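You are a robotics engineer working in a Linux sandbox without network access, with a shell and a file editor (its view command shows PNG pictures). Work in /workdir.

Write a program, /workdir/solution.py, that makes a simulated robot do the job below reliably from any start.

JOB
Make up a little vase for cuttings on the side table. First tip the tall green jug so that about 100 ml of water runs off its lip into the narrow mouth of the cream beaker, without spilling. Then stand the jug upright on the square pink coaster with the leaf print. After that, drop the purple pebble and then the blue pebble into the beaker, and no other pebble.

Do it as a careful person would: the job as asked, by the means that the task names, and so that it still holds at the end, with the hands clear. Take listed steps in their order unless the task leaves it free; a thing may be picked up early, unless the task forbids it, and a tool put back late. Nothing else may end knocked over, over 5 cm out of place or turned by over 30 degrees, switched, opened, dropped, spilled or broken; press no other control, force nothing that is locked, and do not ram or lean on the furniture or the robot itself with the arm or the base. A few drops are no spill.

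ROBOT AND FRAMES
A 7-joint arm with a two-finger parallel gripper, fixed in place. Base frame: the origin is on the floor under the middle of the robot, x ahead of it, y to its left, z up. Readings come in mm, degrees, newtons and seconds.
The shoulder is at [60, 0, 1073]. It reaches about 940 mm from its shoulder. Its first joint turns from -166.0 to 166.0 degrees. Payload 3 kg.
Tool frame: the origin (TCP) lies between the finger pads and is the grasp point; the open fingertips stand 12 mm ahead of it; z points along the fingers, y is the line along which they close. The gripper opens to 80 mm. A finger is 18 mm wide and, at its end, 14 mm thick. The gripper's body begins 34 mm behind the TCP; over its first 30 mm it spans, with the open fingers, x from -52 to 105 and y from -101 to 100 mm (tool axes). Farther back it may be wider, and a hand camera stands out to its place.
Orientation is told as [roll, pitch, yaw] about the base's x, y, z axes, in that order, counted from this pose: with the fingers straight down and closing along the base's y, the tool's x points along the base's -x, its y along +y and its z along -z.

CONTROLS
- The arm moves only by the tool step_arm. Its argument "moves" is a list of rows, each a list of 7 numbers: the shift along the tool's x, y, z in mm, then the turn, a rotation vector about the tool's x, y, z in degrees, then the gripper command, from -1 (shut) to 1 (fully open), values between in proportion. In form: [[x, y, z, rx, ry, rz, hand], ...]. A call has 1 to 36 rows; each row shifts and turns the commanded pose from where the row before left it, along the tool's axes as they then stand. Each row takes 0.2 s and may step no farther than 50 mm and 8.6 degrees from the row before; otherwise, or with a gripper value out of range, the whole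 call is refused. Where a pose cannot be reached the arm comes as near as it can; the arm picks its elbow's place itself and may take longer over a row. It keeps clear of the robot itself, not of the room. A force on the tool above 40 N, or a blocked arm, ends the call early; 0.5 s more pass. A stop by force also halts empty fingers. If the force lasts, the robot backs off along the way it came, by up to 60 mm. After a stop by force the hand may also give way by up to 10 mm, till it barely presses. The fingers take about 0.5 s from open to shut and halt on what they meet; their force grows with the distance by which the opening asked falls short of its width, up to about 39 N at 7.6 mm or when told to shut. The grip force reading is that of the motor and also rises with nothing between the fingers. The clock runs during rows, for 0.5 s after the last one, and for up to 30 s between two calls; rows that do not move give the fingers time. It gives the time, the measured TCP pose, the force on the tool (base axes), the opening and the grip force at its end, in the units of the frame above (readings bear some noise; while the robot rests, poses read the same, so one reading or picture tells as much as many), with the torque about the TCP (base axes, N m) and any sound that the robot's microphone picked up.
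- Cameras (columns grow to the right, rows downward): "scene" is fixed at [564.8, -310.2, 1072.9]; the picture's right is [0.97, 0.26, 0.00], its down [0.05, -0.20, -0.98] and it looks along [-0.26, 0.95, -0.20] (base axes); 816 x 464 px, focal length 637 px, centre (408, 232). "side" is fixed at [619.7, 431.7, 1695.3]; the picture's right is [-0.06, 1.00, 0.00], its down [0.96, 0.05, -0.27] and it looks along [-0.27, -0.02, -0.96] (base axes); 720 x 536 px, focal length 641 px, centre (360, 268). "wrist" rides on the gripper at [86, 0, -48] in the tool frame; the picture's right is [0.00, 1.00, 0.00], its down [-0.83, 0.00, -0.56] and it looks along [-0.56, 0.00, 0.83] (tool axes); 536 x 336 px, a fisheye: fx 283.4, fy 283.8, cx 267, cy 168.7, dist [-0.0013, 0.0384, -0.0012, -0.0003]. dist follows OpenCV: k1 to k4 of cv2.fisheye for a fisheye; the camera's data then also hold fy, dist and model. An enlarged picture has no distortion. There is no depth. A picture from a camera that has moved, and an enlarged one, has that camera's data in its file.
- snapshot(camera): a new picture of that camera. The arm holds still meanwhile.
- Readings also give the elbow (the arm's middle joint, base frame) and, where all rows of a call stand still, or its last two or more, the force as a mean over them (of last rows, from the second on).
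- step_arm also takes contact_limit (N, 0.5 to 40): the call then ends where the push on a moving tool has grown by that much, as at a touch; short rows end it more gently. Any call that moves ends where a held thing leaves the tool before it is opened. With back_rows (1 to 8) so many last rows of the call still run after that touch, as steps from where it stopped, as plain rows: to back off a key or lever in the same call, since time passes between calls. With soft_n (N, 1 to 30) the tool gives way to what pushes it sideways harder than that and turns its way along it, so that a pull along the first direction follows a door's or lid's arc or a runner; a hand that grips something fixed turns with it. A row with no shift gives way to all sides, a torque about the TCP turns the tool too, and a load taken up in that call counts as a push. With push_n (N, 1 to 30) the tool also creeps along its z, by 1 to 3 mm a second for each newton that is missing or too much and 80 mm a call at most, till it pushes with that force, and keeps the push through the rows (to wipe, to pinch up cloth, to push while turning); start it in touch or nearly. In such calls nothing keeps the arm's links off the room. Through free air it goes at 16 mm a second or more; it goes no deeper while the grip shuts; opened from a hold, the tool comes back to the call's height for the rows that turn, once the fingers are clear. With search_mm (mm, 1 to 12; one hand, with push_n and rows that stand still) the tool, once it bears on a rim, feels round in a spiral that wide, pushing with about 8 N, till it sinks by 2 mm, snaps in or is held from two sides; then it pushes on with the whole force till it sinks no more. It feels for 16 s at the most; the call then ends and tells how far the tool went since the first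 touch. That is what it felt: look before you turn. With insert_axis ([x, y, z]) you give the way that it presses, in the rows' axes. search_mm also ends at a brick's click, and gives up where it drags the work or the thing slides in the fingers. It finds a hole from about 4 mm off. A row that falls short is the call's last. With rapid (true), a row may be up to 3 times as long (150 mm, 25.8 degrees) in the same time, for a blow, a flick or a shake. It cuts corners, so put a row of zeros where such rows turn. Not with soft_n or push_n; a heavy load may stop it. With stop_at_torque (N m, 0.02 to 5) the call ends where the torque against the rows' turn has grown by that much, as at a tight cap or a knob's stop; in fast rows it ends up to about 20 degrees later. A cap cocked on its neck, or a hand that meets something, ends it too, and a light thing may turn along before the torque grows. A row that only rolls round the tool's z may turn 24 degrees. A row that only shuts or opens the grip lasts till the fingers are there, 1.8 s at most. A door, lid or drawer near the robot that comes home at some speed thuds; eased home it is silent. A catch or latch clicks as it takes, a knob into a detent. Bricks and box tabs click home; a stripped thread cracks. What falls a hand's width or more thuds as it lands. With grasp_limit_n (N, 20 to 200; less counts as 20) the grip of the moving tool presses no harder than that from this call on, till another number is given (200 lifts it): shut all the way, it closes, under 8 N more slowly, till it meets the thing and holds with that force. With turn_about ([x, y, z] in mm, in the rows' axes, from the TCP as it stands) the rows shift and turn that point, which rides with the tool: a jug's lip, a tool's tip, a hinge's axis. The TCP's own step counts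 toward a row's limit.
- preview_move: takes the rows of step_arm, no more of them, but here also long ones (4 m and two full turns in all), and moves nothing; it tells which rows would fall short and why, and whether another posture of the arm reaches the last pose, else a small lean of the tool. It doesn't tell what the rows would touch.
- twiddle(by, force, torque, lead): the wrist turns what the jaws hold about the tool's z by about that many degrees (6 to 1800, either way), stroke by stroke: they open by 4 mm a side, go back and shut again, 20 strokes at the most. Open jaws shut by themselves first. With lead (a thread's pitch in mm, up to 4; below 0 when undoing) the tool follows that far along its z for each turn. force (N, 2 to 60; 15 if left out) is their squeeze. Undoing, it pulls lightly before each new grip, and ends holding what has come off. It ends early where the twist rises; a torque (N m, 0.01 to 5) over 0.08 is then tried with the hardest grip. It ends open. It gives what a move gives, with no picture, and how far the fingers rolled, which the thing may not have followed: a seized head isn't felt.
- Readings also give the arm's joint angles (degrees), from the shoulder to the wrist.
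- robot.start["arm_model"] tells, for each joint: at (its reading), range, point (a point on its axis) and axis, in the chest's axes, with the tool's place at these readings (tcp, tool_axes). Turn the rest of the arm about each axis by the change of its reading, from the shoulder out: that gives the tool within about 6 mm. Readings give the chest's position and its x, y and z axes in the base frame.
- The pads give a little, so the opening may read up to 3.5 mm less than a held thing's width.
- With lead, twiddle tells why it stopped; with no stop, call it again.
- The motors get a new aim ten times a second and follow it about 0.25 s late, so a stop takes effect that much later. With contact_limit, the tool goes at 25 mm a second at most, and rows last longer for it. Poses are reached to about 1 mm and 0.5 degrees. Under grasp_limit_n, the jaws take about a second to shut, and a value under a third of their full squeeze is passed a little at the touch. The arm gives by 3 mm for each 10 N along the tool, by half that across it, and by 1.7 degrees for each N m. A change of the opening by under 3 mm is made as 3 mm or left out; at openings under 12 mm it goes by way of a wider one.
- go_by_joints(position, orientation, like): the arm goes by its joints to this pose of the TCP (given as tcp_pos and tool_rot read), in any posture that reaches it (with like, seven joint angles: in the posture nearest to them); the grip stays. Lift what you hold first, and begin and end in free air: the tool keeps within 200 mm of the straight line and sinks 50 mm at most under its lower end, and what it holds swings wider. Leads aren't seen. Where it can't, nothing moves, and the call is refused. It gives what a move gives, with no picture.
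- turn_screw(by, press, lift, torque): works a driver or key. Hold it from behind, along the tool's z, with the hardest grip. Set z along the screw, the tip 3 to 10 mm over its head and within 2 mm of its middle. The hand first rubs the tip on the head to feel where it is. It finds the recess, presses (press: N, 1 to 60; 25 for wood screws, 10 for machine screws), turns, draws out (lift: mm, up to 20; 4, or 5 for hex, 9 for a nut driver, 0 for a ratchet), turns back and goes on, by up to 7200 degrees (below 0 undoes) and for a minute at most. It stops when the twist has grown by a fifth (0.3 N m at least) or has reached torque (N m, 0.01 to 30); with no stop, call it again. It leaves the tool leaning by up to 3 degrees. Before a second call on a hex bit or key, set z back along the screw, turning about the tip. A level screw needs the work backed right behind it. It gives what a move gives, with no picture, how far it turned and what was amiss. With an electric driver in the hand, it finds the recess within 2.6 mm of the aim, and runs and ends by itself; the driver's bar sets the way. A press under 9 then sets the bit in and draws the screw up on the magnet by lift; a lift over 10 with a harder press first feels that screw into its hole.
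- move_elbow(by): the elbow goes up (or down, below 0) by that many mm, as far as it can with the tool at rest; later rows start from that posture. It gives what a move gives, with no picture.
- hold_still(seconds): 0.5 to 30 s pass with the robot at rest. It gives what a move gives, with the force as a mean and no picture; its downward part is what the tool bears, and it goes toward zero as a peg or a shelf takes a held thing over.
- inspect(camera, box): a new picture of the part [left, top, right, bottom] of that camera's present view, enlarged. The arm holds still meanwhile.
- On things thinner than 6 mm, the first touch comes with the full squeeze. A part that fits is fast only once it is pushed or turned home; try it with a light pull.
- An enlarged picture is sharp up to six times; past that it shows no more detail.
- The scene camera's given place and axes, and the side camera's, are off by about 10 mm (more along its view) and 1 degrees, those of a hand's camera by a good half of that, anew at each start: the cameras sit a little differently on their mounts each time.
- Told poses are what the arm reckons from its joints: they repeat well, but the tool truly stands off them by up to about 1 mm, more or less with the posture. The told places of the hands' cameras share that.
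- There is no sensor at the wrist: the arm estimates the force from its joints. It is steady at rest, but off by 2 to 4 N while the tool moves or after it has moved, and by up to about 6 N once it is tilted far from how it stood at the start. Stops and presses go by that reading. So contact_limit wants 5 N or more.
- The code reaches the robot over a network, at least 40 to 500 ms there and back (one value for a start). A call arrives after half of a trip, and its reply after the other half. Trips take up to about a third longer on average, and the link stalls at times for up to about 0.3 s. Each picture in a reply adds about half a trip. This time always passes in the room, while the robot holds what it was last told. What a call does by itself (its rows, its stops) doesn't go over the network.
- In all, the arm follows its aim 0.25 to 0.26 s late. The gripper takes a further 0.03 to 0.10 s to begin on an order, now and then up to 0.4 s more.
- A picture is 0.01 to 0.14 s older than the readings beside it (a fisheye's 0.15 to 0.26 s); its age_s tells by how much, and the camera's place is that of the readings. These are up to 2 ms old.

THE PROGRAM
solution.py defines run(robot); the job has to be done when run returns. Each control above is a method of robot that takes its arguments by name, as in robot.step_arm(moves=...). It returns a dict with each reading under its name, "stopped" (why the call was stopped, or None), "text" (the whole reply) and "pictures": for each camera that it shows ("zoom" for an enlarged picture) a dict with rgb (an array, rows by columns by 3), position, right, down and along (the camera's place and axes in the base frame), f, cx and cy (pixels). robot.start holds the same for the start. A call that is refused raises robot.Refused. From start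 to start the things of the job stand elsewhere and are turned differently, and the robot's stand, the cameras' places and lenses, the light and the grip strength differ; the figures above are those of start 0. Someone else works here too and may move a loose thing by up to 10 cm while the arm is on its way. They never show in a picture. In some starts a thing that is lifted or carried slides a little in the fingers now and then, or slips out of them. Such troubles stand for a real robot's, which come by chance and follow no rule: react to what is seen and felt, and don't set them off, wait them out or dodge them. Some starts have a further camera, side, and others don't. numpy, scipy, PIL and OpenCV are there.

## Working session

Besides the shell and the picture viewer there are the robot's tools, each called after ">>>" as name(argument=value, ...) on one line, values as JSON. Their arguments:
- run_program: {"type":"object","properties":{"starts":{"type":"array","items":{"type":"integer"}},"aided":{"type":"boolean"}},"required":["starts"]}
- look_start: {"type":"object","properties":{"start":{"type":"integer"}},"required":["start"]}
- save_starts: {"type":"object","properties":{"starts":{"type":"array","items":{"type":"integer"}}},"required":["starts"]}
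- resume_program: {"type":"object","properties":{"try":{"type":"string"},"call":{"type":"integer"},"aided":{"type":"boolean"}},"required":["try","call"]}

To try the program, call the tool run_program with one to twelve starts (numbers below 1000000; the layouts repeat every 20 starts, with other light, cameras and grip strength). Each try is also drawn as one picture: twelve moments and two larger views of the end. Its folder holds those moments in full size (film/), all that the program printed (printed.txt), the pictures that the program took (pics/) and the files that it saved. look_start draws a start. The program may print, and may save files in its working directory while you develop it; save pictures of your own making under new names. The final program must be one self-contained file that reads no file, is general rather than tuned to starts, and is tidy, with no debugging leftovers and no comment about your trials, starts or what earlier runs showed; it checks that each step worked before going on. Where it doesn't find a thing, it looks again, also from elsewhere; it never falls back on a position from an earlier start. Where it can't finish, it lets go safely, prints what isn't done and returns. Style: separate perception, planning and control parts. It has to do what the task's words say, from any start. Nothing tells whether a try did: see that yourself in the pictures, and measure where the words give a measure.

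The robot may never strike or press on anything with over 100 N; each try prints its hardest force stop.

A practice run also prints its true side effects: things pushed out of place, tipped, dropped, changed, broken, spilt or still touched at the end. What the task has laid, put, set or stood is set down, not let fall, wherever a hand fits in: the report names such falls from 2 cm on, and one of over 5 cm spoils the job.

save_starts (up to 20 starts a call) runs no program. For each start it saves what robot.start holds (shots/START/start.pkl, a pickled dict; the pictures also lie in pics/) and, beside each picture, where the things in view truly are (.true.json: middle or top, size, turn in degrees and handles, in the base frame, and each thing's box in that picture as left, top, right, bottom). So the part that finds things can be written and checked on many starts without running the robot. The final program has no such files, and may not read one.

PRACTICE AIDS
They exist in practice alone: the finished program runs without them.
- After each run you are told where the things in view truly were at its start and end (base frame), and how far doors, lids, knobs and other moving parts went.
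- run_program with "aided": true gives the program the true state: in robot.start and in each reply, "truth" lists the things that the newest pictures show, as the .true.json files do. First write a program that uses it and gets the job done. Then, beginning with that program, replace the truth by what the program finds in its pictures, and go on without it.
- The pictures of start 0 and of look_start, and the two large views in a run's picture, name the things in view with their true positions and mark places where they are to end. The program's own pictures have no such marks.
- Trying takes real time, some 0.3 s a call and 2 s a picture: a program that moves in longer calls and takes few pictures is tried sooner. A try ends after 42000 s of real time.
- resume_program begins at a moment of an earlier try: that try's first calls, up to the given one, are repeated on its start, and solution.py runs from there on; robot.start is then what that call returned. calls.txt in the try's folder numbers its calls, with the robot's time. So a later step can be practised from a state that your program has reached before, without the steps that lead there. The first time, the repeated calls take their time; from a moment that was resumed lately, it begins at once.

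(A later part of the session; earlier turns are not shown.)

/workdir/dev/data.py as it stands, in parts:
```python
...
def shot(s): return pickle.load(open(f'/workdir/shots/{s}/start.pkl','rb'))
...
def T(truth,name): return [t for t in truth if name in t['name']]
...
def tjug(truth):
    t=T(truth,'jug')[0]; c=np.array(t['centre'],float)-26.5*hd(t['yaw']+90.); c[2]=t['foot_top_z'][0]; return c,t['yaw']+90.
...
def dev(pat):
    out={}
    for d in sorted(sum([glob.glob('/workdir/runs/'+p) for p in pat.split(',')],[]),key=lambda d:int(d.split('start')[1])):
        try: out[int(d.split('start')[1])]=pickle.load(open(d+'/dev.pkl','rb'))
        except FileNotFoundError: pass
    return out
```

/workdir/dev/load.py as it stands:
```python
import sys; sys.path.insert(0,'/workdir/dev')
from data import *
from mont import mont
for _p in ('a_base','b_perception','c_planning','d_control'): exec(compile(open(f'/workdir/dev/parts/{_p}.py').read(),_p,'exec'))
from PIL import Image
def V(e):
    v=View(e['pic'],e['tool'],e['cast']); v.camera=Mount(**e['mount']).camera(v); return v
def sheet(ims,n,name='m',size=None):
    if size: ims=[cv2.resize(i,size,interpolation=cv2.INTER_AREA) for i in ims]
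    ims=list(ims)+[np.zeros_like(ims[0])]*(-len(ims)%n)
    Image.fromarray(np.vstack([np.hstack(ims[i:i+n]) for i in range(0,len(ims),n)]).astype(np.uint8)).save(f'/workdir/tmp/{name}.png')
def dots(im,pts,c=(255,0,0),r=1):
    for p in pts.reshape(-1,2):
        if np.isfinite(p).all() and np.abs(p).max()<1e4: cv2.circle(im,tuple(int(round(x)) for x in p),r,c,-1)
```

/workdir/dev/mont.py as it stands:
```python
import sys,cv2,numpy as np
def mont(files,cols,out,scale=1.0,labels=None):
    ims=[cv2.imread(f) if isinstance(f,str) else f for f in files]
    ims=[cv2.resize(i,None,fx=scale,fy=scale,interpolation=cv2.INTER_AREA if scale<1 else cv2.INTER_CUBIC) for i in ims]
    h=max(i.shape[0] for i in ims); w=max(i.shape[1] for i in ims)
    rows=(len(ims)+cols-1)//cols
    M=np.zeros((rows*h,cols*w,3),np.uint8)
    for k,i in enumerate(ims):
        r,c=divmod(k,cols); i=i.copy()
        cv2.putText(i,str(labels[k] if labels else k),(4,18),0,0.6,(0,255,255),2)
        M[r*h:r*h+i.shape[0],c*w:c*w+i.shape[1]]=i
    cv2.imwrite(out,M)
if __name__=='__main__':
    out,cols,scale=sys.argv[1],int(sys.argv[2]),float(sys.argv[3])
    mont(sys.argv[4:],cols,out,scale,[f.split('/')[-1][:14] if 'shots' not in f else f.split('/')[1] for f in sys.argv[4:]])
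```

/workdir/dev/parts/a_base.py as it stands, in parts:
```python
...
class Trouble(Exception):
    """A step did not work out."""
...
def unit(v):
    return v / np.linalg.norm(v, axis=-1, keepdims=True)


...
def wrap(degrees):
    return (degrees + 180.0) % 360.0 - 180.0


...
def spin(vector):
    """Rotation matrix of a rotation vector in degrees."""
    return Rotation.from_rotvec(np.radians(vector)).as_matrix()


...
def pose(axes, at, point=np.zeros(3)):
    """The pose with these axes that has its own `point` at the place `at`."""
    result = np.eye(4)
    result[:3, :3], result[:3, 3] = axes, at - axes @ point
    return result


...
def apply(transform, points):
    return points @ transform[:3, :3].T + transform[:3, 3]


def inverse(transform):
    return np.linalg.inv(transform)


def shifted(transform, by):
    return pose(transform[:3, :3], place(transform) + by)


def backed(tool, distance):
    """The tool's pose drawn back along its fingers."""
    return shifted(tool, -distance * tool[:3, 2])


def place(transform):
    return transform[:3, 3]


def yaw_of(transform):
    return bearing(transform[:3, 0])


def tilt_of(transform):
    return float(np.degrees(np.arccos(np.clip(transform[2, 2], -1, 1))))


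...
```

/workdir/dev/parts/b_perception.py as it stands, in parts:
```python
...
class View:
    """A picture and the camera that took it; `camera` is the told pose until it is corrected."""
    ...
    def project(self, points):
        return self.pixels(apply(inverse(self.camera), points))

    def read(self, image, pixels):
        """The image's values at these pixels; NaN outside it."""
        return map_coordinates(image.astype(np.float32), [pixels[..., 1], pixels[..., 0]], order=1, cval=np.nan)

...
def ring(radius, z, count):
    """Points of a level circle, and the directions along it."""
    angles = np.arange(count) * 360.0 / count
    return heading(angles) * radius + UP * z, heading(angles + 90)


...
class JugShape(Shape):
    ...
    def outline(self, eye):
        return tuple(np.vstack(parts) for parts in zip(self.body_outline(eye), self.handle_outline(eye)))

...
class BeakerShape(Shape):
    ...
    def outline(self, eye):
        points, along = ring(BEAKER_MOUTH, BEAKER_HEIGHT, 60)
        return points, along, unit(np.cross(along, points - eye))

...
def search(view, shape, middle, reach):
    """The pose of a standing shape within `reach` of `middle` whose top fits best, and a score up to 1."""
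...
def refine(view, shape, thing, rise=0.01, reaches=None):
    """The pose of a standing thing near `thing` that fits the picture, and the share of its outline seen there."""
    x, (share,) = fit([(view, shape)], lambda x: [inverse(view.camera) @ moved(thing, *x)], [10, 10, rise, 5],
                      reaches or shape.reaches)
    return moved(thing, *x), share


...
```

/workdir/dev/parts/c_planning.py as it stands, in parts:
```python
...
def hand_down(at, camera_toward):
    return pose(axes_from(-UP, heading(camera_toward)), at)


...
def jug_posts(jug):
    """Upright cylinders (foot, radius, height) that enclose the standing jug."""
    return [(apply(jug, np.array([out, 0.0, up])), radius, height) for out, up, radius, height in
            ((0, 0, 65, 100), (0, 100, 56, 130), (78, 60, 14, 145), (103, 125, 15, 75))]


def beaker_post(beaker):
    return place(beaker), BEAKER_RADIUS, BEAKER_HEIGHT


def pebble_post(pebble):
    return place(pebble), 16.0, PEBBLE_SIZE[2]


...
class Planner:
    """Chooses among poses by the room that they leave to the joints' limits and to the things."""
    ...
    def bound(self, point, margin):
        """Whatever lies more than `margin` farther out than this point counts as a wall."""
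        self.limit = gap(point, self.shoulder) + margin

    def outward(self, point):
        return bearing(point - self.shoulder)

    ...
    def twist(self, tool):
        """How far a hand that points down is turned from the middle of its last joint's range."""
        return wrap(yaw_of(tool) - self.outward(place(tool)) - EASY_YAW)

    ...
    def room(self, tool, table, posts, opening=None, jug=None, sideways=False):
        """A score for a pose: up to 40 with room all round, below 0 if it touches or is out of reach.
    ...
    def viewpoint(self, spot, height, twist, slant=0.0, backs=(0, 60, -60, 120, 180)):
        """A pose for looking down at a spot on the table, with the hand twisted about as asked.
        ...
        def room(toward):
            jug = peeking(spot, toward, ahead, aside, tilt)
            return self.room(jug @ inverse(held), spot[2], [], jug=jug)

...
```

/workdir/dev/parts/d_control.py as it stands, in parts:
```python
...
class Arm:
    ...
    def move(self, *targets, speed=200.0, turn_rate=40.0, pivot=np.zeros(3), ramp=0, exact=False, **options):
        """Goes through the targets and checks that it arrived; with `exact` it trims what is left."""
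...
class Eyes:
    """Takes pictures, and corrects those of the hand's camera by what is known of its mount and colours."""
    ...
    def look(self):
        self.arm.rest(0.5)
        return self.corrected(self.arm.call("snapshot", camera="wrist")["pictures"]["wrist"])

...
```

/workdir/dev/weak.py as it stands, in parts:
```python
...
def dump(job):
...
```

```bash
cd /workdir; for d in $(ls -d runs/03[3-9]* runs/04* 2>/dev/null); do echo $d $(cat $d/printed.txt | head -3); done; ls runs/045*; cat tmp/a2.py; python3 tmp/a2.py 2>&1 | tail -30
```

```text
runs/033_start24 Traceback (most recent call last): File "solution.py", line 1582, in run try: _run(robot)
runs/034_start24 (0, 0, 0, 10) [ -0.2 -1. 102.4] [1.4, 0.0, -3.4] 35.5 [([407.0, 486.0, 711.0], 72)]
runs/035_start24 (0, 0, -10, 4) [ 0.1 -0.5 92.4] [1.2, 0.8, -2.0] 30.5 [([419.0, 483.0, 707.0], 82)]
runs/036_start24 (0, 1, -16, 3.2) [-0.4 0. 86.4] [0.9, 0.4, -2.0] 27.5 [([422.0, 485.0, 707.0], 82)]
runs/037_start24 (1, 9, 0, 10) [ 1. 8.2 102.3] [1.6, 0.2, -2.6] 35.5 [([422.0, 486.0, 711.0], 54)]
runs/038_start24 (0, -13, 0, 10) [ -1. -13.6 102.3] [1.9, 0.1, -2.6] 35.5 [([412.0, 480.0, 706.0], 107)]
runs/039_start24 (0, -4, 0, 10) [ 0.6 -5. 103.2] [0.9, 1.6, -2.8] 35.5 [([411.0, 483.0, 705.0], 151)]
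runs/040_start24 (0, 4, 0, 10) [ -0.5 3.7 102.4] [1.1, 0.8, -2.9] 35.5 [([420.0, 486.0, 707.0], 82)]
runs/041_start24 (0, 1, -26, 4) [ 0. -0.4 76.9] 27.8 0,0,42/0 0,-16,16/126 > 0,0,42/0 > 0,0,42/0 1,12,13/0
runs/042_start24 (1, 10, -3, 8) [ 1.2 9.7 99.6] 33.5 0,0,42/0 11,-12,20/64 > 0,0,42/0 > 0,0,42/0
runs/043_start24 (0, -13, 0, 10) [ 0. -13.9 103.1] 35.5 0,0,42/0 -11,-9,18/50 > 0,0,42/0 > 0,0,42/0 2,11,13/0
runs/044_start24 (2, 8, -3, 8) [ 1.9 7.5 99.7] 33.5 0,0,42/0 -9,-15,18/83 > 0,0,42/0 > 0,0,42/0
runs/045_start24 (-1, 9, -3, 8) [-0.7 9. 99.4] 33.5 0,0,42/0 -10,16,30/23 > 0,0,42/0 > 0,0,42/0
calls.txt
film
film.png
pics
printed.txt
solution.py
exec(open('dev/load.py').read())
ims=[]
for pat in ('031*','032*'):
  for s,(L,N) in dev(pat).items():
    out=[]
    for i,e in enumerate(L):
        if not e['tag'].endswith('drop_pebble'): continue
        b=np.array(T(e['truth'],'beaker')[0]['centre']); p=L[i-1]
        ins=lambda tr:[(np.round(np.array(t['centre'])-[b[0],b[1],690]).astype(int).tolist(),int(t['yaw']),t.get('tilt')) for t in T(tr,'pebble') if gap(t['centre'],b)<36]
        out.append('rel %s -> %s'%([x for x in ins(p['truth']) if x[0][2]>60],ins(e['truth'])))
        if pat=='032*':
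            v=V(e); c=v.project(b)
            im=cv2.resize(cv2.getRectSubPix(e['pic']['rgb'],(160,160),tuple(map(float,c))),(280,280),interpolation=cv2.INTER_CUBIC)
            cv2.putText(im,str(s),(5,20),0,0.7,(255,0,0),2); ims.append(im)
    if out: print(pat,s,[round(n['ml']) for n in N if n['kind']=='level'][-1],*out,sep=' | ')
sheet(ims,4)
031* | 2 | 113 | rel [([0, 3, 94], -88, 17)] -> [([9, -16, 20], 163, 111)] | rel [([3, 2, 93], -146, 16)] -> [([7, -18, 20], 171, 113), ([0, 7, 15], -137, 146)]
031* | 5 | 91 | rel [([-1, 0, 98], -150, 1)] -> [([7, -11, 17], -125, 65)] | rel [([-1, -1, 97], 52, 2)] -> [([11, -12, 16], -134, 83), ([-12, -1, 16], 40, 107)]
031* | 6 | 109 | rel [([-2, -1, 95], 32, 6)] -> [([-4, 4, 13], 54, 0)] | rel [([-2, 1, 94], 89, 16)] -> [([-9, 9, 13], 37, 0), ([11, -12, 18], -15, 131)]
031* | 12 | 103 | rel [([-1, 0, 96], 52, 16)] -> [([-6, -5, 13], 69, 0)] | rel [([-1, -1, 98], 25, 0)] -> [([-8, -5, 13], 74, 0), ([16, 11, 21], -120, 100)]
031* | 14 | 93 | rel [([0, 0, 97], 32, 1)] -> [([0, 0, 13], 26, 0)] | rel [([0, -1, 97], 109, 0)] -> [([0, 0, 13], 26, 0), ([-10, 11, 28], 95, 46)]
031* | 15 | 106 | rel [([-1, 1, 95], -21, 16)] -> [([-1, -7, 13], 26, 0)]
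031* | 19 | 104 | rel [([0, -1, 97], -148, 0)] -> [([0, 4, 13], -147, 0)] | rel [([1, 0, 97], 135, 1)] -> [([-2, 13, 13], -154, 0), ([-5, -16, 16], 171, 120)]
032* | 1 | 92 | rel [([0, 1, 97], -162, 0)] -> [([3, -10, 17], -129, 65)] | rel [([1, -1, 97], 136, 1)] -> [([9, -10, 16], -127, 85), ([-13, -2, 13], 92, 0)]
032* | 15 | 101 | rel [([-2, 0, 96], -22, 16)] -> [([-2, 10, 17], 36, 65)] | rel [([-1, 2, 97], -70, 0)] -> [([-7, 15, 16], 32, 83), ([11, -2, 13], -117, 0)]
032* | 24 | 110 | rel [([-2, 0, 94], 10, 16)] -> [([1, 9, 13], -11, 0)] | rel [([0, 1, 97], 33, 0)] -> [([1, 12, 13], -10, 0), ([8, -13, 17], 27, 82)]
032* | 29 | 113 | rel [([0, 0, 97], -112, 0)] -> [([2, 4, 13], -66, 0)] | rel [([-1, 0, 96], 17, 2)] -> [([5, 9, 13], -59, 0), ([-6, -15, 17], -21, 82)]
032* | 32 | 108 | rel [([-1, -1, 95], 52, 16)] -> [([-12, -3, 16], 105, 83)] | rel [([-2, -1, 98], 26, 0)] -> [([-17, -3, 17], 100, 107), ([11, 4, 17], 146, 108)]
```

```bash
cd /workdir; for d in $(ls -d runs/03[4-9]* runs/04* 2>/dev/null); do echo $d $(stat -c '%y' $d/solution.py $d/printed.txt $d/film.png | cut -c12-19) $(cat $d/printed.txt | head -1 | cut -c1-20); done; tail -12 runs/041*/calls.txt; ls -la --time-style=full-iso runs/041*/pics | tail -22; ls -la --time-style=full-iso runs/042*/pics | tail -22
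```

```text
runs/034_start24 03:58:40 04:00:22 00:00:00 (0, 0, 0, 10) [ -0.2
runs/035_start24 04:01:28 04:01:48 00:00:00 (0, 0, -10, 4) [ 0.1
runs/036_start24 04:02:27 04:05:34 00:00:00 (0, 1, -16, 3.2) [-0
runs/037_start24 04:08:09 04:08:29 00:00:00 (1, 9, 0, 10) [ 1.
runs/038_start24 04:09:12 04:12:43 00:00:00 (0, -13, 0, 10) [ -1
runs/039_start24 04:13:36 04:13:56 00:00:00 (0, -4, 0, 10) [ 0.
runs/040_start24 04:14:37 04:14:57 00:00:00 (0, 4, 0, 10) [ -0.5
runs/041_start24 04:17:06 04:20:34 00:00:00 (0, 1, -26, 4) [ 0.
runs/042_start24 04:21:29 04:22:00 00:00:00 (1, 10, -3, 8) [ 1.2
runs/043_start24 04:22:52 04:26:17 00:00:00 (0, -13, 0, 10) [ 0
runs/044_start24 04:27:04 04:27:33 00:00:00 (2, 8, -3, 8) [ 1.9
runs/045_start24 04:28:14 04:28:45 00:00:00 (-1, 9, -3, 8) [-0.7
208 317.2 s snapshot
209 317.4 s snapshot
210 317.6 s snapshot
211 317.8 s snapshot
212 317.9 s snapshot
213 318.1 s snapshot
214 318.3 s snapshot
215 318.5 s snapshot
216 319.7 s step_arm
217 321.0 s step_arm
218 322.1 s hold_still
219 322.2 s snapshot
total 3636
drwxr-xr-x 2 agent agent   4096 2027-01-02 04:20:34.467993930 +0000 .
drwxr-xr-x 4 agent agent   4096 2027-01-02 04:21:10.273758308 +0000 ..
-rw-r--r-- 1 agent agent    273 1970-01-01 00:00:00.000000000 +0000 243_wrist.json
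-rw-r--r-- 1 agent agent 202590 1970-01-01 00:00:00.000000000 +0000 243_wrist.png
-rw-r--r-- 1 agent agent    194 1970-01-01 00:00:00.000000000 +0000 244_scene.json
-rw-r--r-- 1 agent agent 656209 1970-01-01 00:00:00.000000000 +0000 244_scene.png
-rw-r--r-- 1 agent agent    273 1970-01-01 00:00:00.000000000 +0000 245_wrist.json
-rw-r--r-- 1 agent agent 202978 1970-01-01 00:00:00.000000000 +0000 245_wrist.png
-rw-r--r-- 1 agent agent    194 1970-01-01 00:00:00.000000000 +0000 246_scene.json
-rw-r--r-- 1 agent agent 656151 1970-01-01 00:00:00.000000000 +0000 246_scene.png
-rw-r--r-- 1 agent agent    273 1970-01-01 00:00:00.000000000 +0000 247_wrist.json
-rw-r--r-- 1 agent agent 203330 1970-01-01 00:00:00.000000000 +0000 247_wrist.png
-rw-r--r-- 1 agent agent    194 1970-01-01 00:00:00.000000000 +0000 248_scene.json
-rw-r--r-- 1 agent agent 655759 1970-01-01 00:00:00.000000000 +0000 248_scene.png
-rw-r--r-- 1 agent agent    272 1970-01-01 00:00:00.000000000 +0000 249_wrist.json
-rw-r--r-- 1 agent agent 202748 1970-01-01 00:00:00.000000000 +0000 249_wrist.png
-rw-r--r-- 1 agent agent    194 1970-01-01 00:00:00.000000000 +0000 250_scene.json
-rw-r--r-- 1 agent agent 656320 1970-01-01 00:00:00.000000000 +0000 250_scene.png
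-rw-r--r-- 1 agent agent    273 1970-01-01 00:00:00.000000000 +0000 254_wrist.json
-rw-r--r-- 1 agent agent 217206 1970-01-01 00:00:00.000000000 +0000 254_wrist.png
total 3652
drwxr-xr-x 2 agent agent   4096 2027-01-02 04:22:00.809760439 +0000 .
drwxr-xr-x 4 agent agent   4096 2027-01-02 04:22:23.877761412 +0000 ..
-rw-r--r-- 1 agent agent    272 1970-01-01 00:00:00.000000000 +0000 243_wrist.json
-rw-r--r-- 1 agent agent 209597 1970-01-01 00:00:00.000000000 +0000 243_wrist.png
-rw-r--r-- 1 agent agent    194 1970-01-01 00:00:00.000000000 +0000 244_scene.json
-rw-r--r-- 1 agent agent 654534 1970-01-01 00:00:00.000000000 +0000 244_scene.png
-rw-r--r-- 1 agent agent    271 1970-01-01 00:00:00.000000000 +0000 245_wrist.json
-rw-r--r-- 1 agent agent 209374 1970-01-01 00:00:00.000000000 +0000 245_wrist.png
-rw-r--r-- 1 agent agent    194 1970-01-01 00:00:00.000000000 +0000 246_scene.json
-rw-r--r-- 1 agent agent 654897 1970-01-01 00:00:00.000000000 +0000 246_scene.png
-rw-r--r-- 1 agent agent    272 1970-01-01 00:00:00.000000000 +0000 247_wrist.json
-rw-r--r-- 1 agent agent 210111 1970-01-01 00:00:00.000000000 +0000 247_wrist.png
-rw-r--r-- 1 agent agent    194 1970-01-01 00:00:00.000000000 +0000 248_scene.json
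-rw-r--r-- 1 agent agent 654391 1970-01-01 00:00:00.000000000 +0000 248_scene.png
-rw-r--r-- 1 agent agent    272 1970-01-01 00:00:00.000000000 +0000 249_wrist.json
-rw-r--r-- 1 agent agent 209447 1970-01-01 00:00:00.000000000 +0000 249_wrist.png
-rw-r--r-- 1 agent agent    194 1970-01-01 00:00:00.000000000 +0000 250_scene.json
-rw-r--r-- 1 agent agent 654973 1970-01-01 00:00:00.000000000 +0000 250_scene.png
-rw-r--r-- 1 agent agent    273 1970-01-01 00:00:00.000000000 +0000 254_wrist.json
-rw-r--r-- 1 agent agent 218663 1970-01-01 00:00:00.000000000 +0000 254_wrist.png
```

```bash
cd /workdir; cp dev/res.py dev/res_drop.py; cat > dev/res.py <<'EOF'
class J: pass
JOB=J(); Arm.call=_call; Trouble.__init__=_tinit
arm=Arm(robot); arm.command=-1.0; eyes=Eyes(arm); P=Planner(robot.start)
b=np.array([413.,498,690]); out=[]
arm.move(shifted(arm.tool,UP*200))
for h,sl in ((420,0),(260,0),(260,40)):
    arm.move(P.viewpoint(b,h,P.twist(arm.tool),slant=sl,backs=(0,)))
    v=eyes.look(); r=robot.inspect(camera='wrist',box=v.box(b+UP*70,50)); out.append((r['pictures']['zoom'],arm.tool,r['truth']))
pickle.dump(out,open('z.pkl','wb'))
EOF
grep -n "" runs/032_start24/calls.txt | sed -n 165,206p | cut -d: -f2 | tr '\n' ';'
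```

```text
165 255.8 s snapshot;166 258.1 s step_arm;167 259.2 s hold_still;168 259.4 s snapshot;169 266.8 s step_arm;170 267.9 s hold_still;171 268.0 s snapshot;172 269.5 s step_arm;173 270.6 s hold_still;174 270.7 s snapshot;175 272.6 s step_arm;176 274.4 s step_arm;177 275.7 s step_arm;178 278.3 s step_arm;179 279.4 s hold_still;180 279.6 s snapshot;181 281.1 s step_arm;182 282.2 s hold_still;183 282.3 s snapshot;184 283.9 s step_arm;185 287.8 s step_arm;186 288.9 s hold_still;187 289.0 s snapshot;188 291.4 s step_arm;189 292.6 s hold_still;190 292.6 s snapshot;191 296.5 s step_arm;192 297.6 s hold_still;193 297.7 s snapshot;194 299.2 s step_arm;195 300.3 s hold_still;196 300.4 s snapshot;197 302.5 s step_arm;198 304.4 s step_arm;199 305.6 s step_arm;200 309.1 s step_arm;201 310.2 s hold_still;202 310.3 s snapshot;203 311.8 s step_arm;204 312.9 s hold_still;205 313.0 s snapshot;206 314.5 s step_arm;
```

>>> resume_program(try="032_start24", call=204, aided=true)

```text
start 24: the program ran to its end; ended at 324 s after 13 calls; force stops 0; side effects: my stone is still touched; picture: runs/046_start24/film.png
truly, at the start (base frame, mm): enamel jug middle [468.0, 284.0, 805.0], turned -41.0 degrees; stoneware beaker middle [413.0, 498.0, 732.0], turned -135.0 degrees; printed coaster middle [595.0, 467.0, 692.0], turned 24.0 degrees; polished pebble middle [393.0, 406.0, 699.0], turned 7.0 degrees; polished pebble middle [266.0, 361.0, 699.0], turned 39.0 degrees
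truly, at the end (base frame, mm): enamel jug middle [596.0, 439.0, 810.0], turned 161.0 degrees; stoneware beaker middle [413.0, 498.0, 732.0], turned -135.0 degrees; printed coaster middle [596.0, 468.0, 692.0], turned 24.0 degrees; polished pebble middle [424.0, 508.0, 865.0], turned 35.0 degrees; polished pebble middle [438.0, 580.0, 699.0], turned -135.0 degrees; side table middle [467.0, 424.0, 347.0], turned -135.0 degrees
```

```bash
cd /workdir; cat > tmp/v1.py <<'EOF'
exec(open('dev/load.py').read())
Z=pickle.load(open('runs/046_start24/z.pkl','rb')); ims=[]
for p,t,tr in Z:
    print(p['rgb'].shape,p['f']); v=View(p,t)
    ims.append(cv2.resize(p['rgb'],(400,400)))
for p,t,tr in Z:
    v=View(p,t); g=cv2.GaussianBlur(v.light,(0,0),2); h,w=g.shape; m=np.median(g[h//3:2*h//3,w//3:2*w//3])
    rgb=cv2.GaussianBlur(v.rgb,(0,0),2); mm=np.median(rgb[h//3:2*h//3,w//3:2*w//3].reshape(-1,3),axis=0)
    ims.append(cv2.resize(np.clip((rgb-mm)*8+128,0,255).astype(np.uint8),(400,400)))
sheet(ims,3)
EOF
python3 tmp/v1.py
```

```text
(536, 536, 3) 1851.4
(536, 536, 3) 964.4
(536, 536, 3) 977.0
```

View /workdir/tmp/m.png

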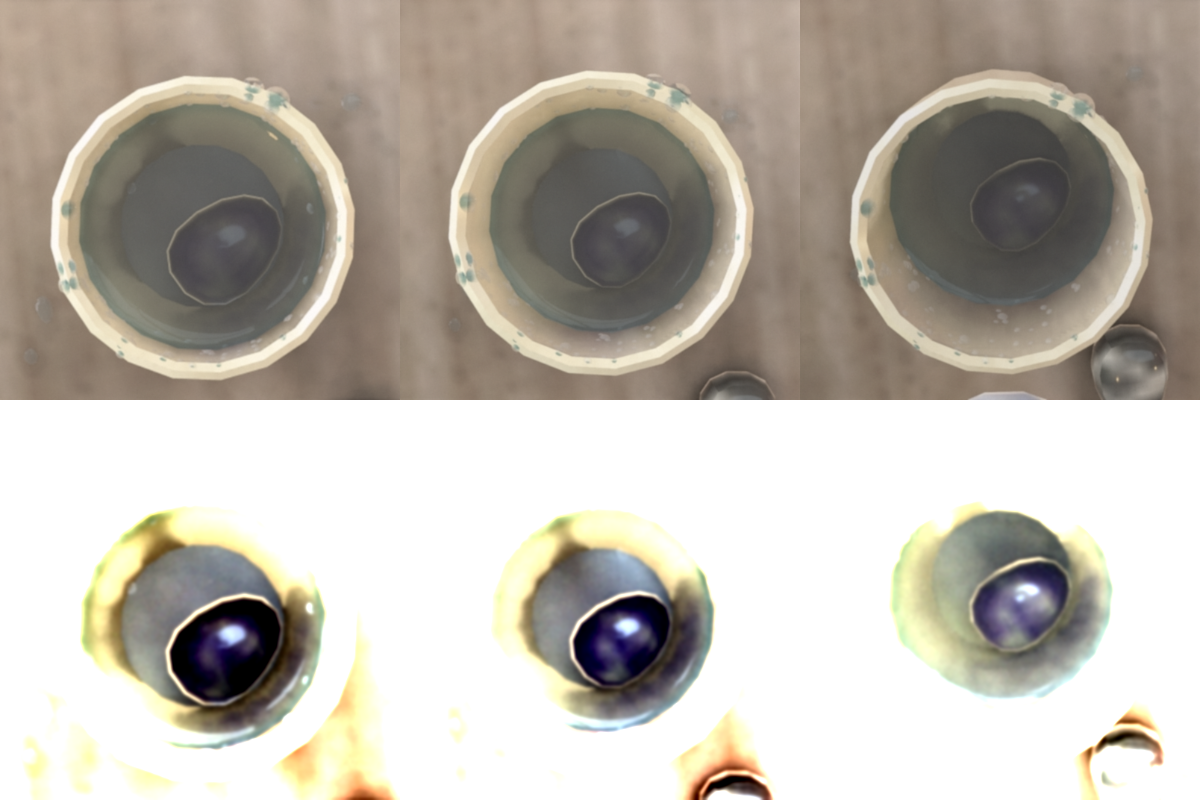

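```bash
cd /workdir; cat > tmp/v2.py <<'EOF'
exec(open('dev/load.py').read())
class SunkShape(Shape):
    name,height,yaws="purple pebble",14.0,np.arange(0.0,180.0,15.0)
    def __init__(s,width): s.size=np.array([PEBBLE_SIZE[0],width,1.0])
    def mask(s,view): return A*view.blueness+B*view.redness
    def top(s):
        points,_=ring(1.0,0,32); return points*s.size/2, unit(points/s.size)
cases=[]
for pat in ('031*','032*'):
  for s,(L,N) in dev(pat).items():
    for i,e in enumerate(L):
        if e['tag'].endswith('drop_pebble'):
            b=np.array(T(e['truth'],'beaker')[0]['centre']); ins=[t for t in T(e['truth'],'pebble') if gap(t['centre'],b)<36]
            if len(ins)==1: cases.append((s,V(e),e['things']['cream beaker'],b,ins[0]))
ims=[]
for s,v,bk,b,t in cases:
    c=v.project(b); im=cv2.resize(cv2.getRectSubPix(v.rgb,(72,72),tuple(map(float,c))),(200,200),interpolation=cv2.INTER_CUBIC); ims.append(np.clip(im*1.5,0,255))
    print(s,np.array(t['centre'][:2])-b[:2],t.get('tilt'),end=' | ')
    for A,B in ((5,5),(5,2),(5,0)):
        bk2=refine(v,BEAKER,bk)[0]
        r=[search(v,SunkShape(w),place(bk2),20) for w in (27,20)]
        k=int(r[1][1]>r[0][1]); print((place(r[k][0])-place(bk2))[:2],'%.2f %.2f'%(r[0][1],r[1][1]),end=' | ')
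    print()
sheet(ims,6)
EOF
python3 tmp/v2.py
```

```text
2 [  9. -16.] 111 | [ 14. -18.] 0.60 0.62 | [ 14. -18.] 0.63 0.67 | [ 14. -18.] 0.62 0.68 | 
5 [  7. -11.] 65 | [  6. -10.] 0.60 0.67 | [  6. -10.] 0.57 0.62 | [  6. -18.] 0.58 0.58 | 
6 [-4.  4.] 0 | [-4.  6.] 0.64 0.59 | [-4.  8.] 0.59 0.54 | [-6.  6.] 0.57 0.53 | 
12 [-6. -5.] 0 | [-8.  6.] 0.52 0.54 | [-4. 10.] 0.52 0.49 | [-18. -12.] 0.52 0.49 | 
14 [0. 0.] 0 | [0. 0.] 0.54 0.57 | [-12.   6.] 0.52 0.51 | [-12.   6.] 0.52 0.50 | 
15 [-1. -7.] 0 | [-2. -8.] 0.59 0.56 | [-4. -8.] 0.56 0.54 | [  0. -10.] 0.55 0.54 | 
19 [0. 4.] 0 | [0. 6.] 0.63 0.61 | [-6. -6.] 0.59 0.59 | [-6. -6.] 0.58 0.55 | 
1 [  3. -10.] 65 | [ 2. -8.] 0.55 0.63 | [  0. -10.] 0.57 0.58 | [  0. -16.] 0.57 0.54 | 
15 [-2. 10.] 65 | [ 2. 12.] 0.64 0.67 | [-4. 12.] 0.61 0.64 | [-4. 12.] 0.57 0.62 | 
24 [1. 9.] 0 | [0. 8.] 0.66 0.63 | [0. 8.] 0.59 0.59 | [ 0. 10.] 0.53 0.56 | 
29 [2. 4.] 0 | [ 12. -20.] 0.53 0.55 | [ 0. 14.] 0.54 0.52 | [ 0. 14.] 0.54 0.53 | 
32 [-12.  -3.] 83 | [-12.   0.] 0.53 0.57 | [-12.   0.] 0.52 0.54 | [-18.  -6.] 0.53 0.51 | 
```

View /workdir/tmp/m.png

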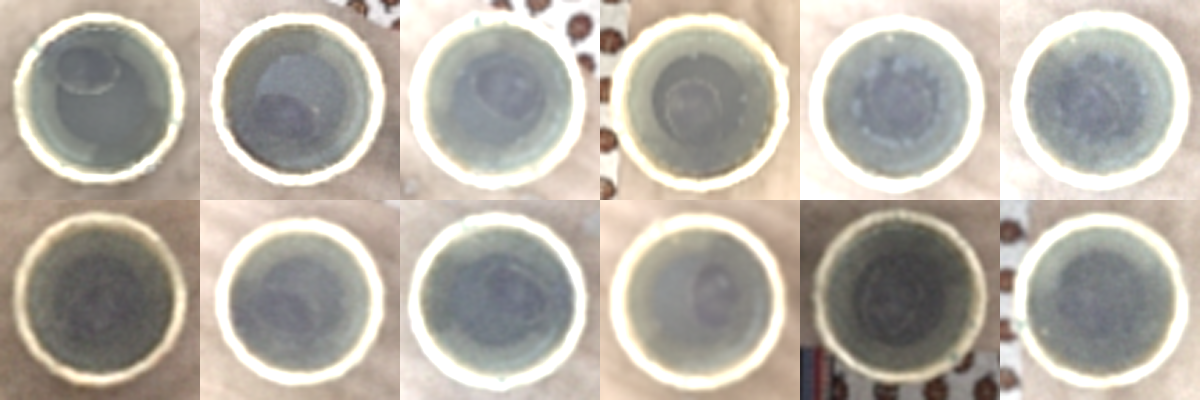

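```bash
cd /workdir; cat > tmp/e1.py <<'EOF'
exec(open('dev/load.py').read())
import time
L,N=dev('032_start31')[31]; P=Planner(shot(11))
e=L[-1]; th=e['things']
for k,v in th.items(): print(k,place(v),round(yaw_of(v)))
P.bound(max((place(th[k]) for k in ('pink coaster','cream beaker','green jug')),key=lambda a:gap(a,P.shoulder)),60); print(P.limit,P.shoulder)
print([x['tag'] for x in L[-6:]])
for name in ('purple pebble','blue pebble'):
    if name not in th or gap(place(th[name]),place(th['cream beaker']))>60: continue
    pebble=th[name]; table=place(pebble)[2]
    posts=jug_posts(th['green jug'])+[beaker_post(th['cream beaker'])]+[pebble_post(v) for k,v in th.items() if 'pebble' in k and k!=name]
    easy=P.outward(place(pebble))+EASY_YAW
    for lean in (16,32,45,-16):
        out=[]
        for turn in range(0,360,30):
            axes = hand_down(UP, yaw_of(pebble) + turn)[:3, :3] @ spin(LEFT * lean)
            lowest = 12 * np.cos(np.radians(lean)) + 9 * abs(np.sin(np.radians(lean)))
            t=pose(axes, place(pebble) + UP * (lowest + 2.5) - 5 * axes[:, 2] * [1, 1, 0])
            out.append('%d:%d%s'%(turn,min(P.room(backed(t,b),table,posts,50) for b in (0,50,100)),'*' if abs(wrap(yaw_of(pebble)+turn-easy))>=145 else ''))
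        print(lean,round(apply(t,np.array([86,0,-48.]))[2]-table),*out)
EOF
python3 tmp/e1.py; cat runs/032_start31/printed.txt | cut -c1-200 | tail -14; cat runs/032_start33/printed.txt | cut -c1-250; cat tmp/a1.py
```

```text
pink coaster [617.1 569.4 689.9] 20
cream beaker [397.7 521.  689.9] 0
green jug [616.  568.5 694.9] -105
purple pebble [441.9 548.6 689.9] 14
blue pebble [309.5 434.  689.9] 75
grey pebble [448.9 661.2 689.9] 59
856.6448072376614 [  60.    -0.1 1072.9]
['_drop/drop_pebble/take_pebble/find', '_drop/drop_pebble/take_pebble/find', '_drop/drop_pebble/take_pebble/find', '_drop/drop_pebble/take_pebble/find', '_drop/drop_pebble/take_pebble/find', '_drop/drop_pebble/take_pebble/find']
16 86 0:-25 30:-25 60:-25* 90:-25* 120:-25* 150:-10 180:-14 210:-14 240:-12 270:-25 300:-25 330:-25
32 104 0:-25 30:-25 60:-25* 90:-25* 120:-19* 150:-33 180:-104 210:-141 240:-137 270:-14 300:-25 330:-25
45 112 0:-25 30:-129 60:-126* 90:-25* 120:-25* 150:-50 180:-164 210:-202 240:-197 270:-147 300:-25 330:-25
-16 39 0:-26 30:-17 60:-15* 90:-25* 120:-25* 150:-25 180:-25 210:-25 240:-25 270:-25 300:-25 330:-13
lvl 0 25.6 0.02; pour 234 75 82.5 90.8; lvl 59 25.5 0.19; pour 156 41 85.9 92.4; lvl 117 41.9 0.15; The beaker holds about 117 ml.
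stand [ 0.82  1.41 44.  ]
STOP _drop/drop_pebble/release_pebble/move/follow/drive 231.4 stopped in row 5: the held thing left the tool; the commanded pose is now the measured one
trouble@ _drop/drop_pebble/release_pebble/move/follow/drive 231 stopped in row 5: the held thing left the tool; the commanded pose is 
trouble@ _drop/drop_pebble/take_pebble/pebble_grip 235 there is no room to take the pebble
trouble@ _drop/drop_pebble/take_pebble/pebble_grip 241 there is no room to take the pebble
trouble@ _drop/drop_pebble/take_pebble/pebble_grip 246 there is no room to take the pebble
trouble@ _drop/drop_pebble/take_pebble/pebble_grip 251 there is no room to take the pebble
trouble@ _drop/drop_pebble/take_pebble/pebble_grip 256 there is no room to take the pebble
trouble@ _drop/drop_pebble/take_pebble/pebble_grip 262 there is no room to take the pebble
trouble@ _drop/drop_pebble/take_pebble/pebble_grip 267 there is no room to take the pebble
trouble@ _drop/drop_pebble 267 there is no room to take the pebble
Stopped, because there is no room to take the pebble. Not done: drop the purple pebble into the beaker; drop the blue pebble into the beaker.
t 270.7 F 23.2
fill 251 [10.83  0.09 27.87  0.09] z 689.7 ['pi', 'gr', 'cr', 'pu', 'bl', 'gr']
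trouble@ take_jug/grip_handle/jug_in_place 88 the jug is not where it was
lvl 0 22.3 0.01; pour 251 75 81.8 90.0; lvl 51 23.2 0.19; REGRIP [ 0.1 -1.9 -0.1]; trouble@ pour/_regrip/regrip/take_jug/grip_handle/jug_in_place 221 the jug is not where it was
trouble@ pour/_regrip/regrip/take_jug/grip_handle/jug_in_place 242 the jug is not where it was
trouble@ pour/_regrip/regrip/take_jug/grip_handle/jug_in_place 264 the jug is not where it was
trouble@ pour/_regrip/regrip/take_jug/grip_handle/jug_in_place 289 the jug is not where it was
lvl 52 23.4 0.19; pour 170 48 85.2 92.2; lvl 133 46.3 0.16; The beaker holds about 133 ml.
trouble@ pour 378 the beaker holds 133 ml
Stopped, because the beaker holds 133 ml. Not done: pour about 100 ml into the beaker; stand the jug on the coaster; drop the purple pebble into the beaker; drop the blue pebble into the beaker.
t 404.3 F 20.6
exec(open('dev/load.py').read())
D=dev(sys.argv[1])
for s,(L,N) in D.items():
    print('start',s)
    out=[]
    for i,e in enumerate(L):
        if 'check_hold' in e['tag'] and e['truth']:
            t=T(e['truth'],'jug')
            if not t: continue
            # next entry's held = result of this fit
            h=L[i+1]['held'] if i+1<len(L) else None
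            if h is None: continue
            p=place(inverse(h))-HANDLE_GRIP; j=e['tool']@h
            out.append('%s %.0f/%s o%.1f s%.1f y%.1f'%(e['tag'].split('/')[-2][:6],tilt_of(j),t[0].get('tilt'),e['opening'],22+p@(spin(-LEFT*HANDLE_SLOPE)@AHEAD),p[1]))
    print('   '+' | '.join(out))
```

```bash
cd /workdir; sed -i 's/for lean in (16,32,45,-16)/for lean in (20,24,28,-24)/; s/range(0,360,30)/range(120,360,15)/' tmp/e1.py; python3 tmp/e1.py | tail -4; cat > tmp/f1.py <<'EOF'
exec(open('dev/load.py').read())
L,N=dev('032_start33')[33]; ims=[]
for i,e in enumerate(L):
    if 'jug_in_place' in e['tag'] and 'grip_handle' in e['tag']:
        v=V(e); jug=e['things']['green jug']; seen,share=refine(v,JUG,jug,rise=2.0,reaches=(10,6,3,3))
        tj=tjug(e['truth']) if T(e['truth'],'jug') else None
        bad=share<0.45 or np.linalg.norm(place(seen)-place(jug))>7
        print(i,round(e['t']),'%.2f'%share,place(seen)-place(jug),'%.1f'%wrap(yaw_of(seen)-yaw_of(jug)),'true-known',tj and (tj[0]-place(jug),round(wrap(tj[1]-yaw_of(jug)),1)),'BAD'*int(bad))
        if bad and len(ims)<4:
            im=e['pic']['rgb'].copy(); dots(im,v.project(apply(jug,JUG.outline(apply(inverse(jug),place(v.camera)))[0]))); ims.append(im)
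sheet(ims,2)
EOF
python3 tmp/f1.py
```

```text
20 91 120:-25* 135:-18 150:-10 165:-11 180:-11 195:-9 210:-9 225:-9 240:-9 255:-14 270:-25 285:-25 300:-25 315:-25 330:-25 345:-25
24 96 120:-25* 135:-14 150:-12 165:-26 180:-26 195:-13 210:-12 225:-13 240:-7 255:-12 270:-21 285:-25 300:-25 315:-25 330:-25 345:-25
28 100 120:-23* 135:-23 150:-23 165:-40 180:-41 195:-106 210:-120 225:-124 240:-114 255:-11 270:-17 285:-25 300:-25 315:-25 330:-25 345:-25
-24 26 120:-25* 135:-25 150:-25 165:-25 180:-25 195:-25 210:-25 225:-25 240:-25 255:-25 270:-25 285:-25 300:-25 315:-17 330:-21 345:-26
12 88 0.75 [4.  6.3 3.8] 0.0 true-known (array([0.5, 1.1, 0.3]), -0.5) BAD
14 110 0.56 [ 1.  -0.1 -0. ] -0.1 true-known (array([1. , 0.6, 0.3]), -0.5) 
15 113 0.79 [2.6 2.  2. ] -0.0 true-known (array([1. , 0.6, 0.3]), -0.5) 
16 116 0.73 [1.8 1.1 1.4] -0.1 true-known (array([1. , 0.6, 0.3]), -0.5) 
17 120 0.88 [ 0.1  0.  -0.1] -0.0 true-known (array([0.6, 0.9, 0.4]), -0.3) 
32 221 0.80 [1.1 7.7 3.9] 0.1 true-known (array([0.4, 1.1, 0.4]), -0.3) BAD
34 242 0.89 [1.4 7.1 4.2] 0.2 true-known (array([0.5, 0.7, 0.4]), -0.3) BAD
36 264 0.87 [1.3 7.  3.8] 0.3 true-known (array([0.5, 0.9, 0.4]), -0.2) BAD
38 285 0.88 [1.3 5.4 3. ] 0.2 true-known (array([0.6, 0.7, 0.4]), -0.4) 
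39 289 0.78 [1.5 6.  3.7] -0.3 true-known (array([0.6, 0.7, 0.4]), -0.4) BAD
41 310 0.98 [1.2 4.  2.1] 0.2 true-known (array([0.4, 1.1, 0.4]), -0.3) 
42 313 0.90 [1.1 3.9 2.4] 0.0 true-known (array([0.4, 1.1, 0.4]), -0.3) 
43 316 0.87 [1.2 3.8 2.5] 0.1 true-known (array([0.4, 1.1, 0.4]), -0.3) 
44 320 0.88 [-0.   0.2  0.5] -0.2 true-known (array([0.1, 0.5, 0.1]), -0.1) 
```

View /workdir/tmp/m.png

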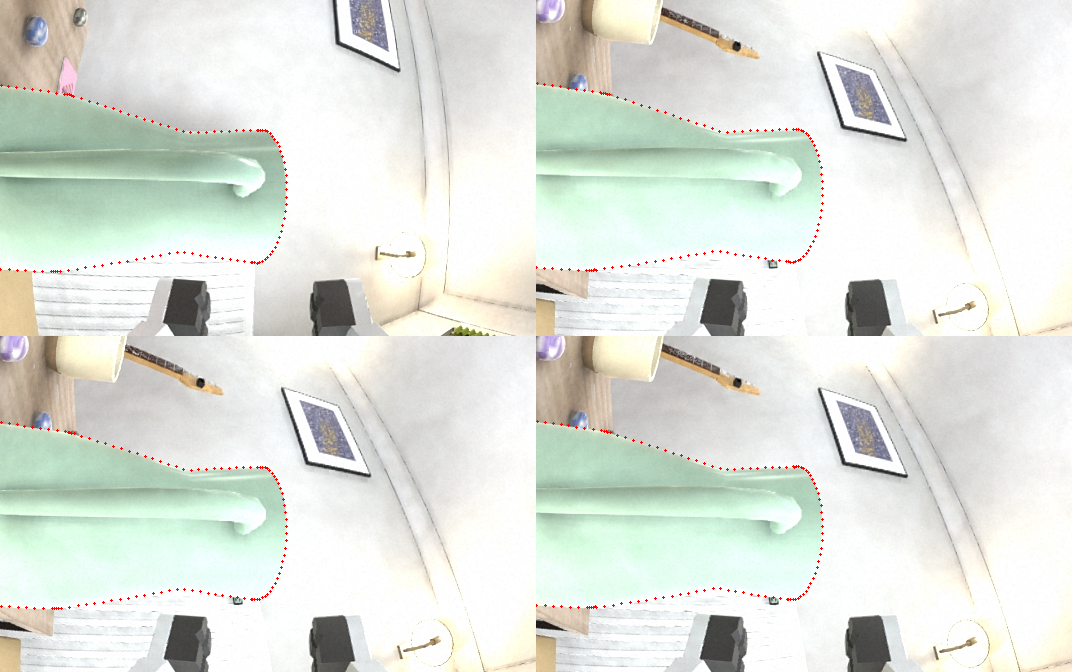

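```bash
cd /workdir; cat > tmp/c1.py <<'EOF'
exec(open('dev/load.py').read())
rows=[]
for pat in sys.argv[1:]:
  for s,(L,N) in dev(pat).items():
    fill=[n for n in N if n['kind']=='fill'][0]['ml']
    for k,n in enumerate(N):
        if n['kind']!='portion': continue
        before=[m for m in N[:k] if m['kind']=='level'][-1]['ml']; after=[m for m in N[k:] if m['kind']=='level']
        if not after: continue
        i=n['n']-1; e=L[i]; p=L[i-1]
        assert 'pour_portion' in e['tag']
        h0=e['held']; h1=L[i+1]['held']; hm=p['held']
        # tilt in hand: before (fit at p) and after (fit at e)
        d0=tilt_of(p['tool']@h0)-n['tilts'][0]; d1=tilt_of(e['tool']@h1)-n['tilts'][-1]
        tr=lambda x:(T(x['truth'],'jug') or [{}])[0].get('tilt')
        rows.append(dict(run=pat,s=s,fill=fill,before=before,after=after[0]['ml'],tilts=n['tilts'],wanted=n['wanted'],ml=n['ml'],d0=d0,d1=d1,t0=tr(p),t1=tr(e),o0=p['opening'],o1=e['opening']))
        r=rows[-1]
        print(pat[:3],s,'fill %d ml %d'%(fill,r['ml']),'%d->%d'%(before,r['after']),'want %d err %+d'%(r['wanted'],r['after']-before-r['wanted']),'first %.1f peak %.1f'%(r['tilts'][0],r['tilts'].max()),'d %.1f %.1f'%(d0,d1),'true %+.1f %+.1f'%((r['t0'] or 0)-r['tilts'][0],(r['t1'] or 0)-r['tilts'][-1]),'o %.1f %.1f'%(r['o0'],r['o1']))
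pickle.dump(rows,open('tmp/rows.pkl','wb'))
EOF
python3 tmp/c1.py '031*' '032*'
```

```text
031 1 fill 232 ml 232 0->80 want 75 err +5 first 82.5 peak 90.8 d -1.4 0.3 true -1.5 +0.5 o 12.9 12.9
031 1 fill 232 ml 158 80->88 want 19 err -11 first 85.8 peak 90.8 d -0.3 -1.6 true +0.2 -0.8 o 12.9 13.6
031 1 fill 232 ml 130 88->121 want 11 err +21 first 87.1 peak 91.5 d -1.0 0.2 true -0.1 +0.9 o 14.3 14.3
031 2 fill 229 ml 229 0->62 want 75 err -12 first 82.7 peak 91.0 d -0.3 -0.7 true -0.7 -0.7 o 12.9 13.3
031 2 fill 229 ml 152 62->113 want 37 err +13 first 86.1 peak 92.4 d -0.2 0.2 true -0.1 -0.1 o 13.3 13.3
031 5 fill 254 ml 254 0->91 want 75 err +16 first 81.6 peak 89.8 d -0.3 0.0 true -0.6 +0.4 o 13.0 13.3
031 6 fill 248 ml 248 0->88 want 75 err +13 first 81.9 peak 90.1 d 0.2 -0.2 true +0.1 +0.1 o 12.9 12.9
031 6 fill 248 ml 175 88->109 want 11 err +9 first 85.0 peak 89.3 d -0.5 0.9 true -0.0 +1.0 o 12.9 12.9
031 8 fill 216 ml 216 0->92 want 75 err +17 first 83.2 peak 91.6 d -0.3 0.3 true +0.8 +0.8 o 12.8 12.8
031 10 fill 220 ml 220 0->61 want 75 err -13 first 83.0 peak 91.4 d 0.1 0.0 true -1.0 -0.0 o 14.3 14.3
031 10 fill 220 ml 142 61->107 want 38 err +7 first 86.5 peak 92.9 d -0.2 0.1 true -0.5 -0.5 o 14.3 14.3
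031 12 fill 242 ml 242 0->73 want 75 err -1 first 82.1 peak 90.4 d -0.4 0.2 true -1.1 -0.1 o 12.9 12.9
031 12 fill 242 ml 166 73->102 want 26 err +2 first 85.4 peak 90.9 d -0.5 -0.0 true -1.4 -0.4 o 13.3 13.3
031 14 fill 259 ml 259 0->92 want 75 err +17 first 81.4 peak 89.6 d -0.2 0.3 true -0.4 +0.6 o 13.3 13.3
031 15 fill 239 ml 239 0->69 want 75 err -5 first 82.2 peak 90.5 d -0.1 0.7 true -1.2 -0.2 o 12.9 12.9
031 15 fill 239 ml 163 69->106 want 30 err +6 first 85.5 peak 91.3 d -0.1 0.0 true -0.5 -0.5 o 12.9 12.9
031 17 fill 230 ml 230 0->65 want 75 err -9 first 82.6 peak 90.9 d -0.5 -0.1 true -0.6 -0.6 o 12.8 12.8
031 17 fill 230 ml 153 65->108 want 34 err +8 first 86.0 peak 92.1 d -0.1 0.1 true -0.0 -0.0 o 12.8 12.8
031 19 fill 248 ml 248 0->104 want 75 err +29 first 81.9 peak 90.1 d -0.1 0.5 true +1.1 +1.1 o 13.2 13.2
032 0 fill 265 ml 265 0->76 want 75 err +1 first 81.2 peak 89.3 d -0.1 -0.2 true -0.2 -0.7 o 12.6 12.6
032 0 fill 265 ml 191 76->107 want 23 err +7 first 84.3 peak 89.6 d -0.0 0.1 true -0.3 -0.7 o 12.8 12.8
032 1 fill 232 ml 232 0->87 want 75 err +12 first 82.5 peak 90.8 d -1.1 0.2 true -0.5 -0.0 o 12.9 12.9
032 1 fill 232 ml 159 87->91 want 12 err -8 first 85.8 peak 90.2 d -0.8 -1.1 true -0.8 -1.4 o 12.9 13.3
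032 15 fill 238 ml 238 0->83 want 75 err +8 first 82.3 peak 90.5 d -0.3 0.2 true -0.3 +0.2 o 12.5 12.5
032 15 fill 238 ml 165 83->101 want 16 err +1 first 85.5 peak 90.3 d -0.2 0.1 true -0.5 -0.0 o 12.5 12.5
032 23 fill 269 ml 269 0->107 want 75 err +32 first 81.0 peak 89.2 d -0.8 0.2 true -0.0 +0.4 o 12.2 12.2
032 24 fill 263 ml 263 0->78 want 75 err +3 first 81.2 peak 89.4 d -0.7 -0.4 true -0.2 -0.8 o 13.2 13.5
032 24 fill 263 ml 189 78->109 want 21 err +9 first 84.4 peak 89.5 d -0.5 0.2 true -0.4 +0.2 o 13.2 13.5
032 27 fill 223 ml 223 0->83 want 75 err +8 first 82.9 peak 91.2 d -2.2 0.1 true -1.9 +0.6 o 13.7 13.7
032 27 fill 223 ml 150 83->94 want 16 err -5 first 86.2 peak 90.9 d -0.2 -0.8 true -0.2 -0.8 o 13.3 13.7
032 29 fill 255 ml 255 0->63 want 75 err -11 first 81.6 peak 89.8 d -0.0 -0.4 true -0.6 -1.1 o 12.2 12.4
032 29 fill 255 ml 178 63->112 want 36 err +12 first 84.9 peak 91.0 d -0.4 0.6 true -0.9 -0.0 o 12.4 12.4
032 31 fill 233 ml 233 0->59 want 75 err -15 first 82.5 peak 90.8 d -0.5 -0.6 true -0.5 -1.0 o 12.5 12.5
032 31 fill 233 ml 155 59->117 want 40 err +17 first 85.9 peak 92.4 d -1.7 0.5 true -1.9 +0.0 o 13.2 13.2
032 32 fill 231 ml 231 0->82 want 75 err +7 first 82.6 peak 90.9 d -0.3 -0.3 true +0.4 -0.1 o 12.5 12.5
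032 32 fill 231 ml 157 82->107 want 17 err +7 first 85.8 peak 90.7 d -0.5 -0.0 true +0.2 +0.6 o 12.9 12.9
032 33 fill 250 ml 250 0->51 want 75 err -23 first 81.8 peak 90.0 d 0.1 -1.6 true -0.8 -2.3 o 13.1 14.0
032 33 fill 250 ml 170 52->132 want 47 err +32 first 85.2 peak 92.2 d -0.4 -0.0 true -0.2 -0.2 o 12.4 12.8
032 38 fill 240 ml 240 0->45 want 75 err -29 first 82.2 peak 90.5 d -1.1 -1.0 true -1.2 -0.7 o 12.9 13.4
032 38 fill 240 ml 158 46->143 want 53 err +43 first 85.8 peak 93.1 d -0.9 -0.1 true -0.8 +0.4 o 12.6 12.6
```

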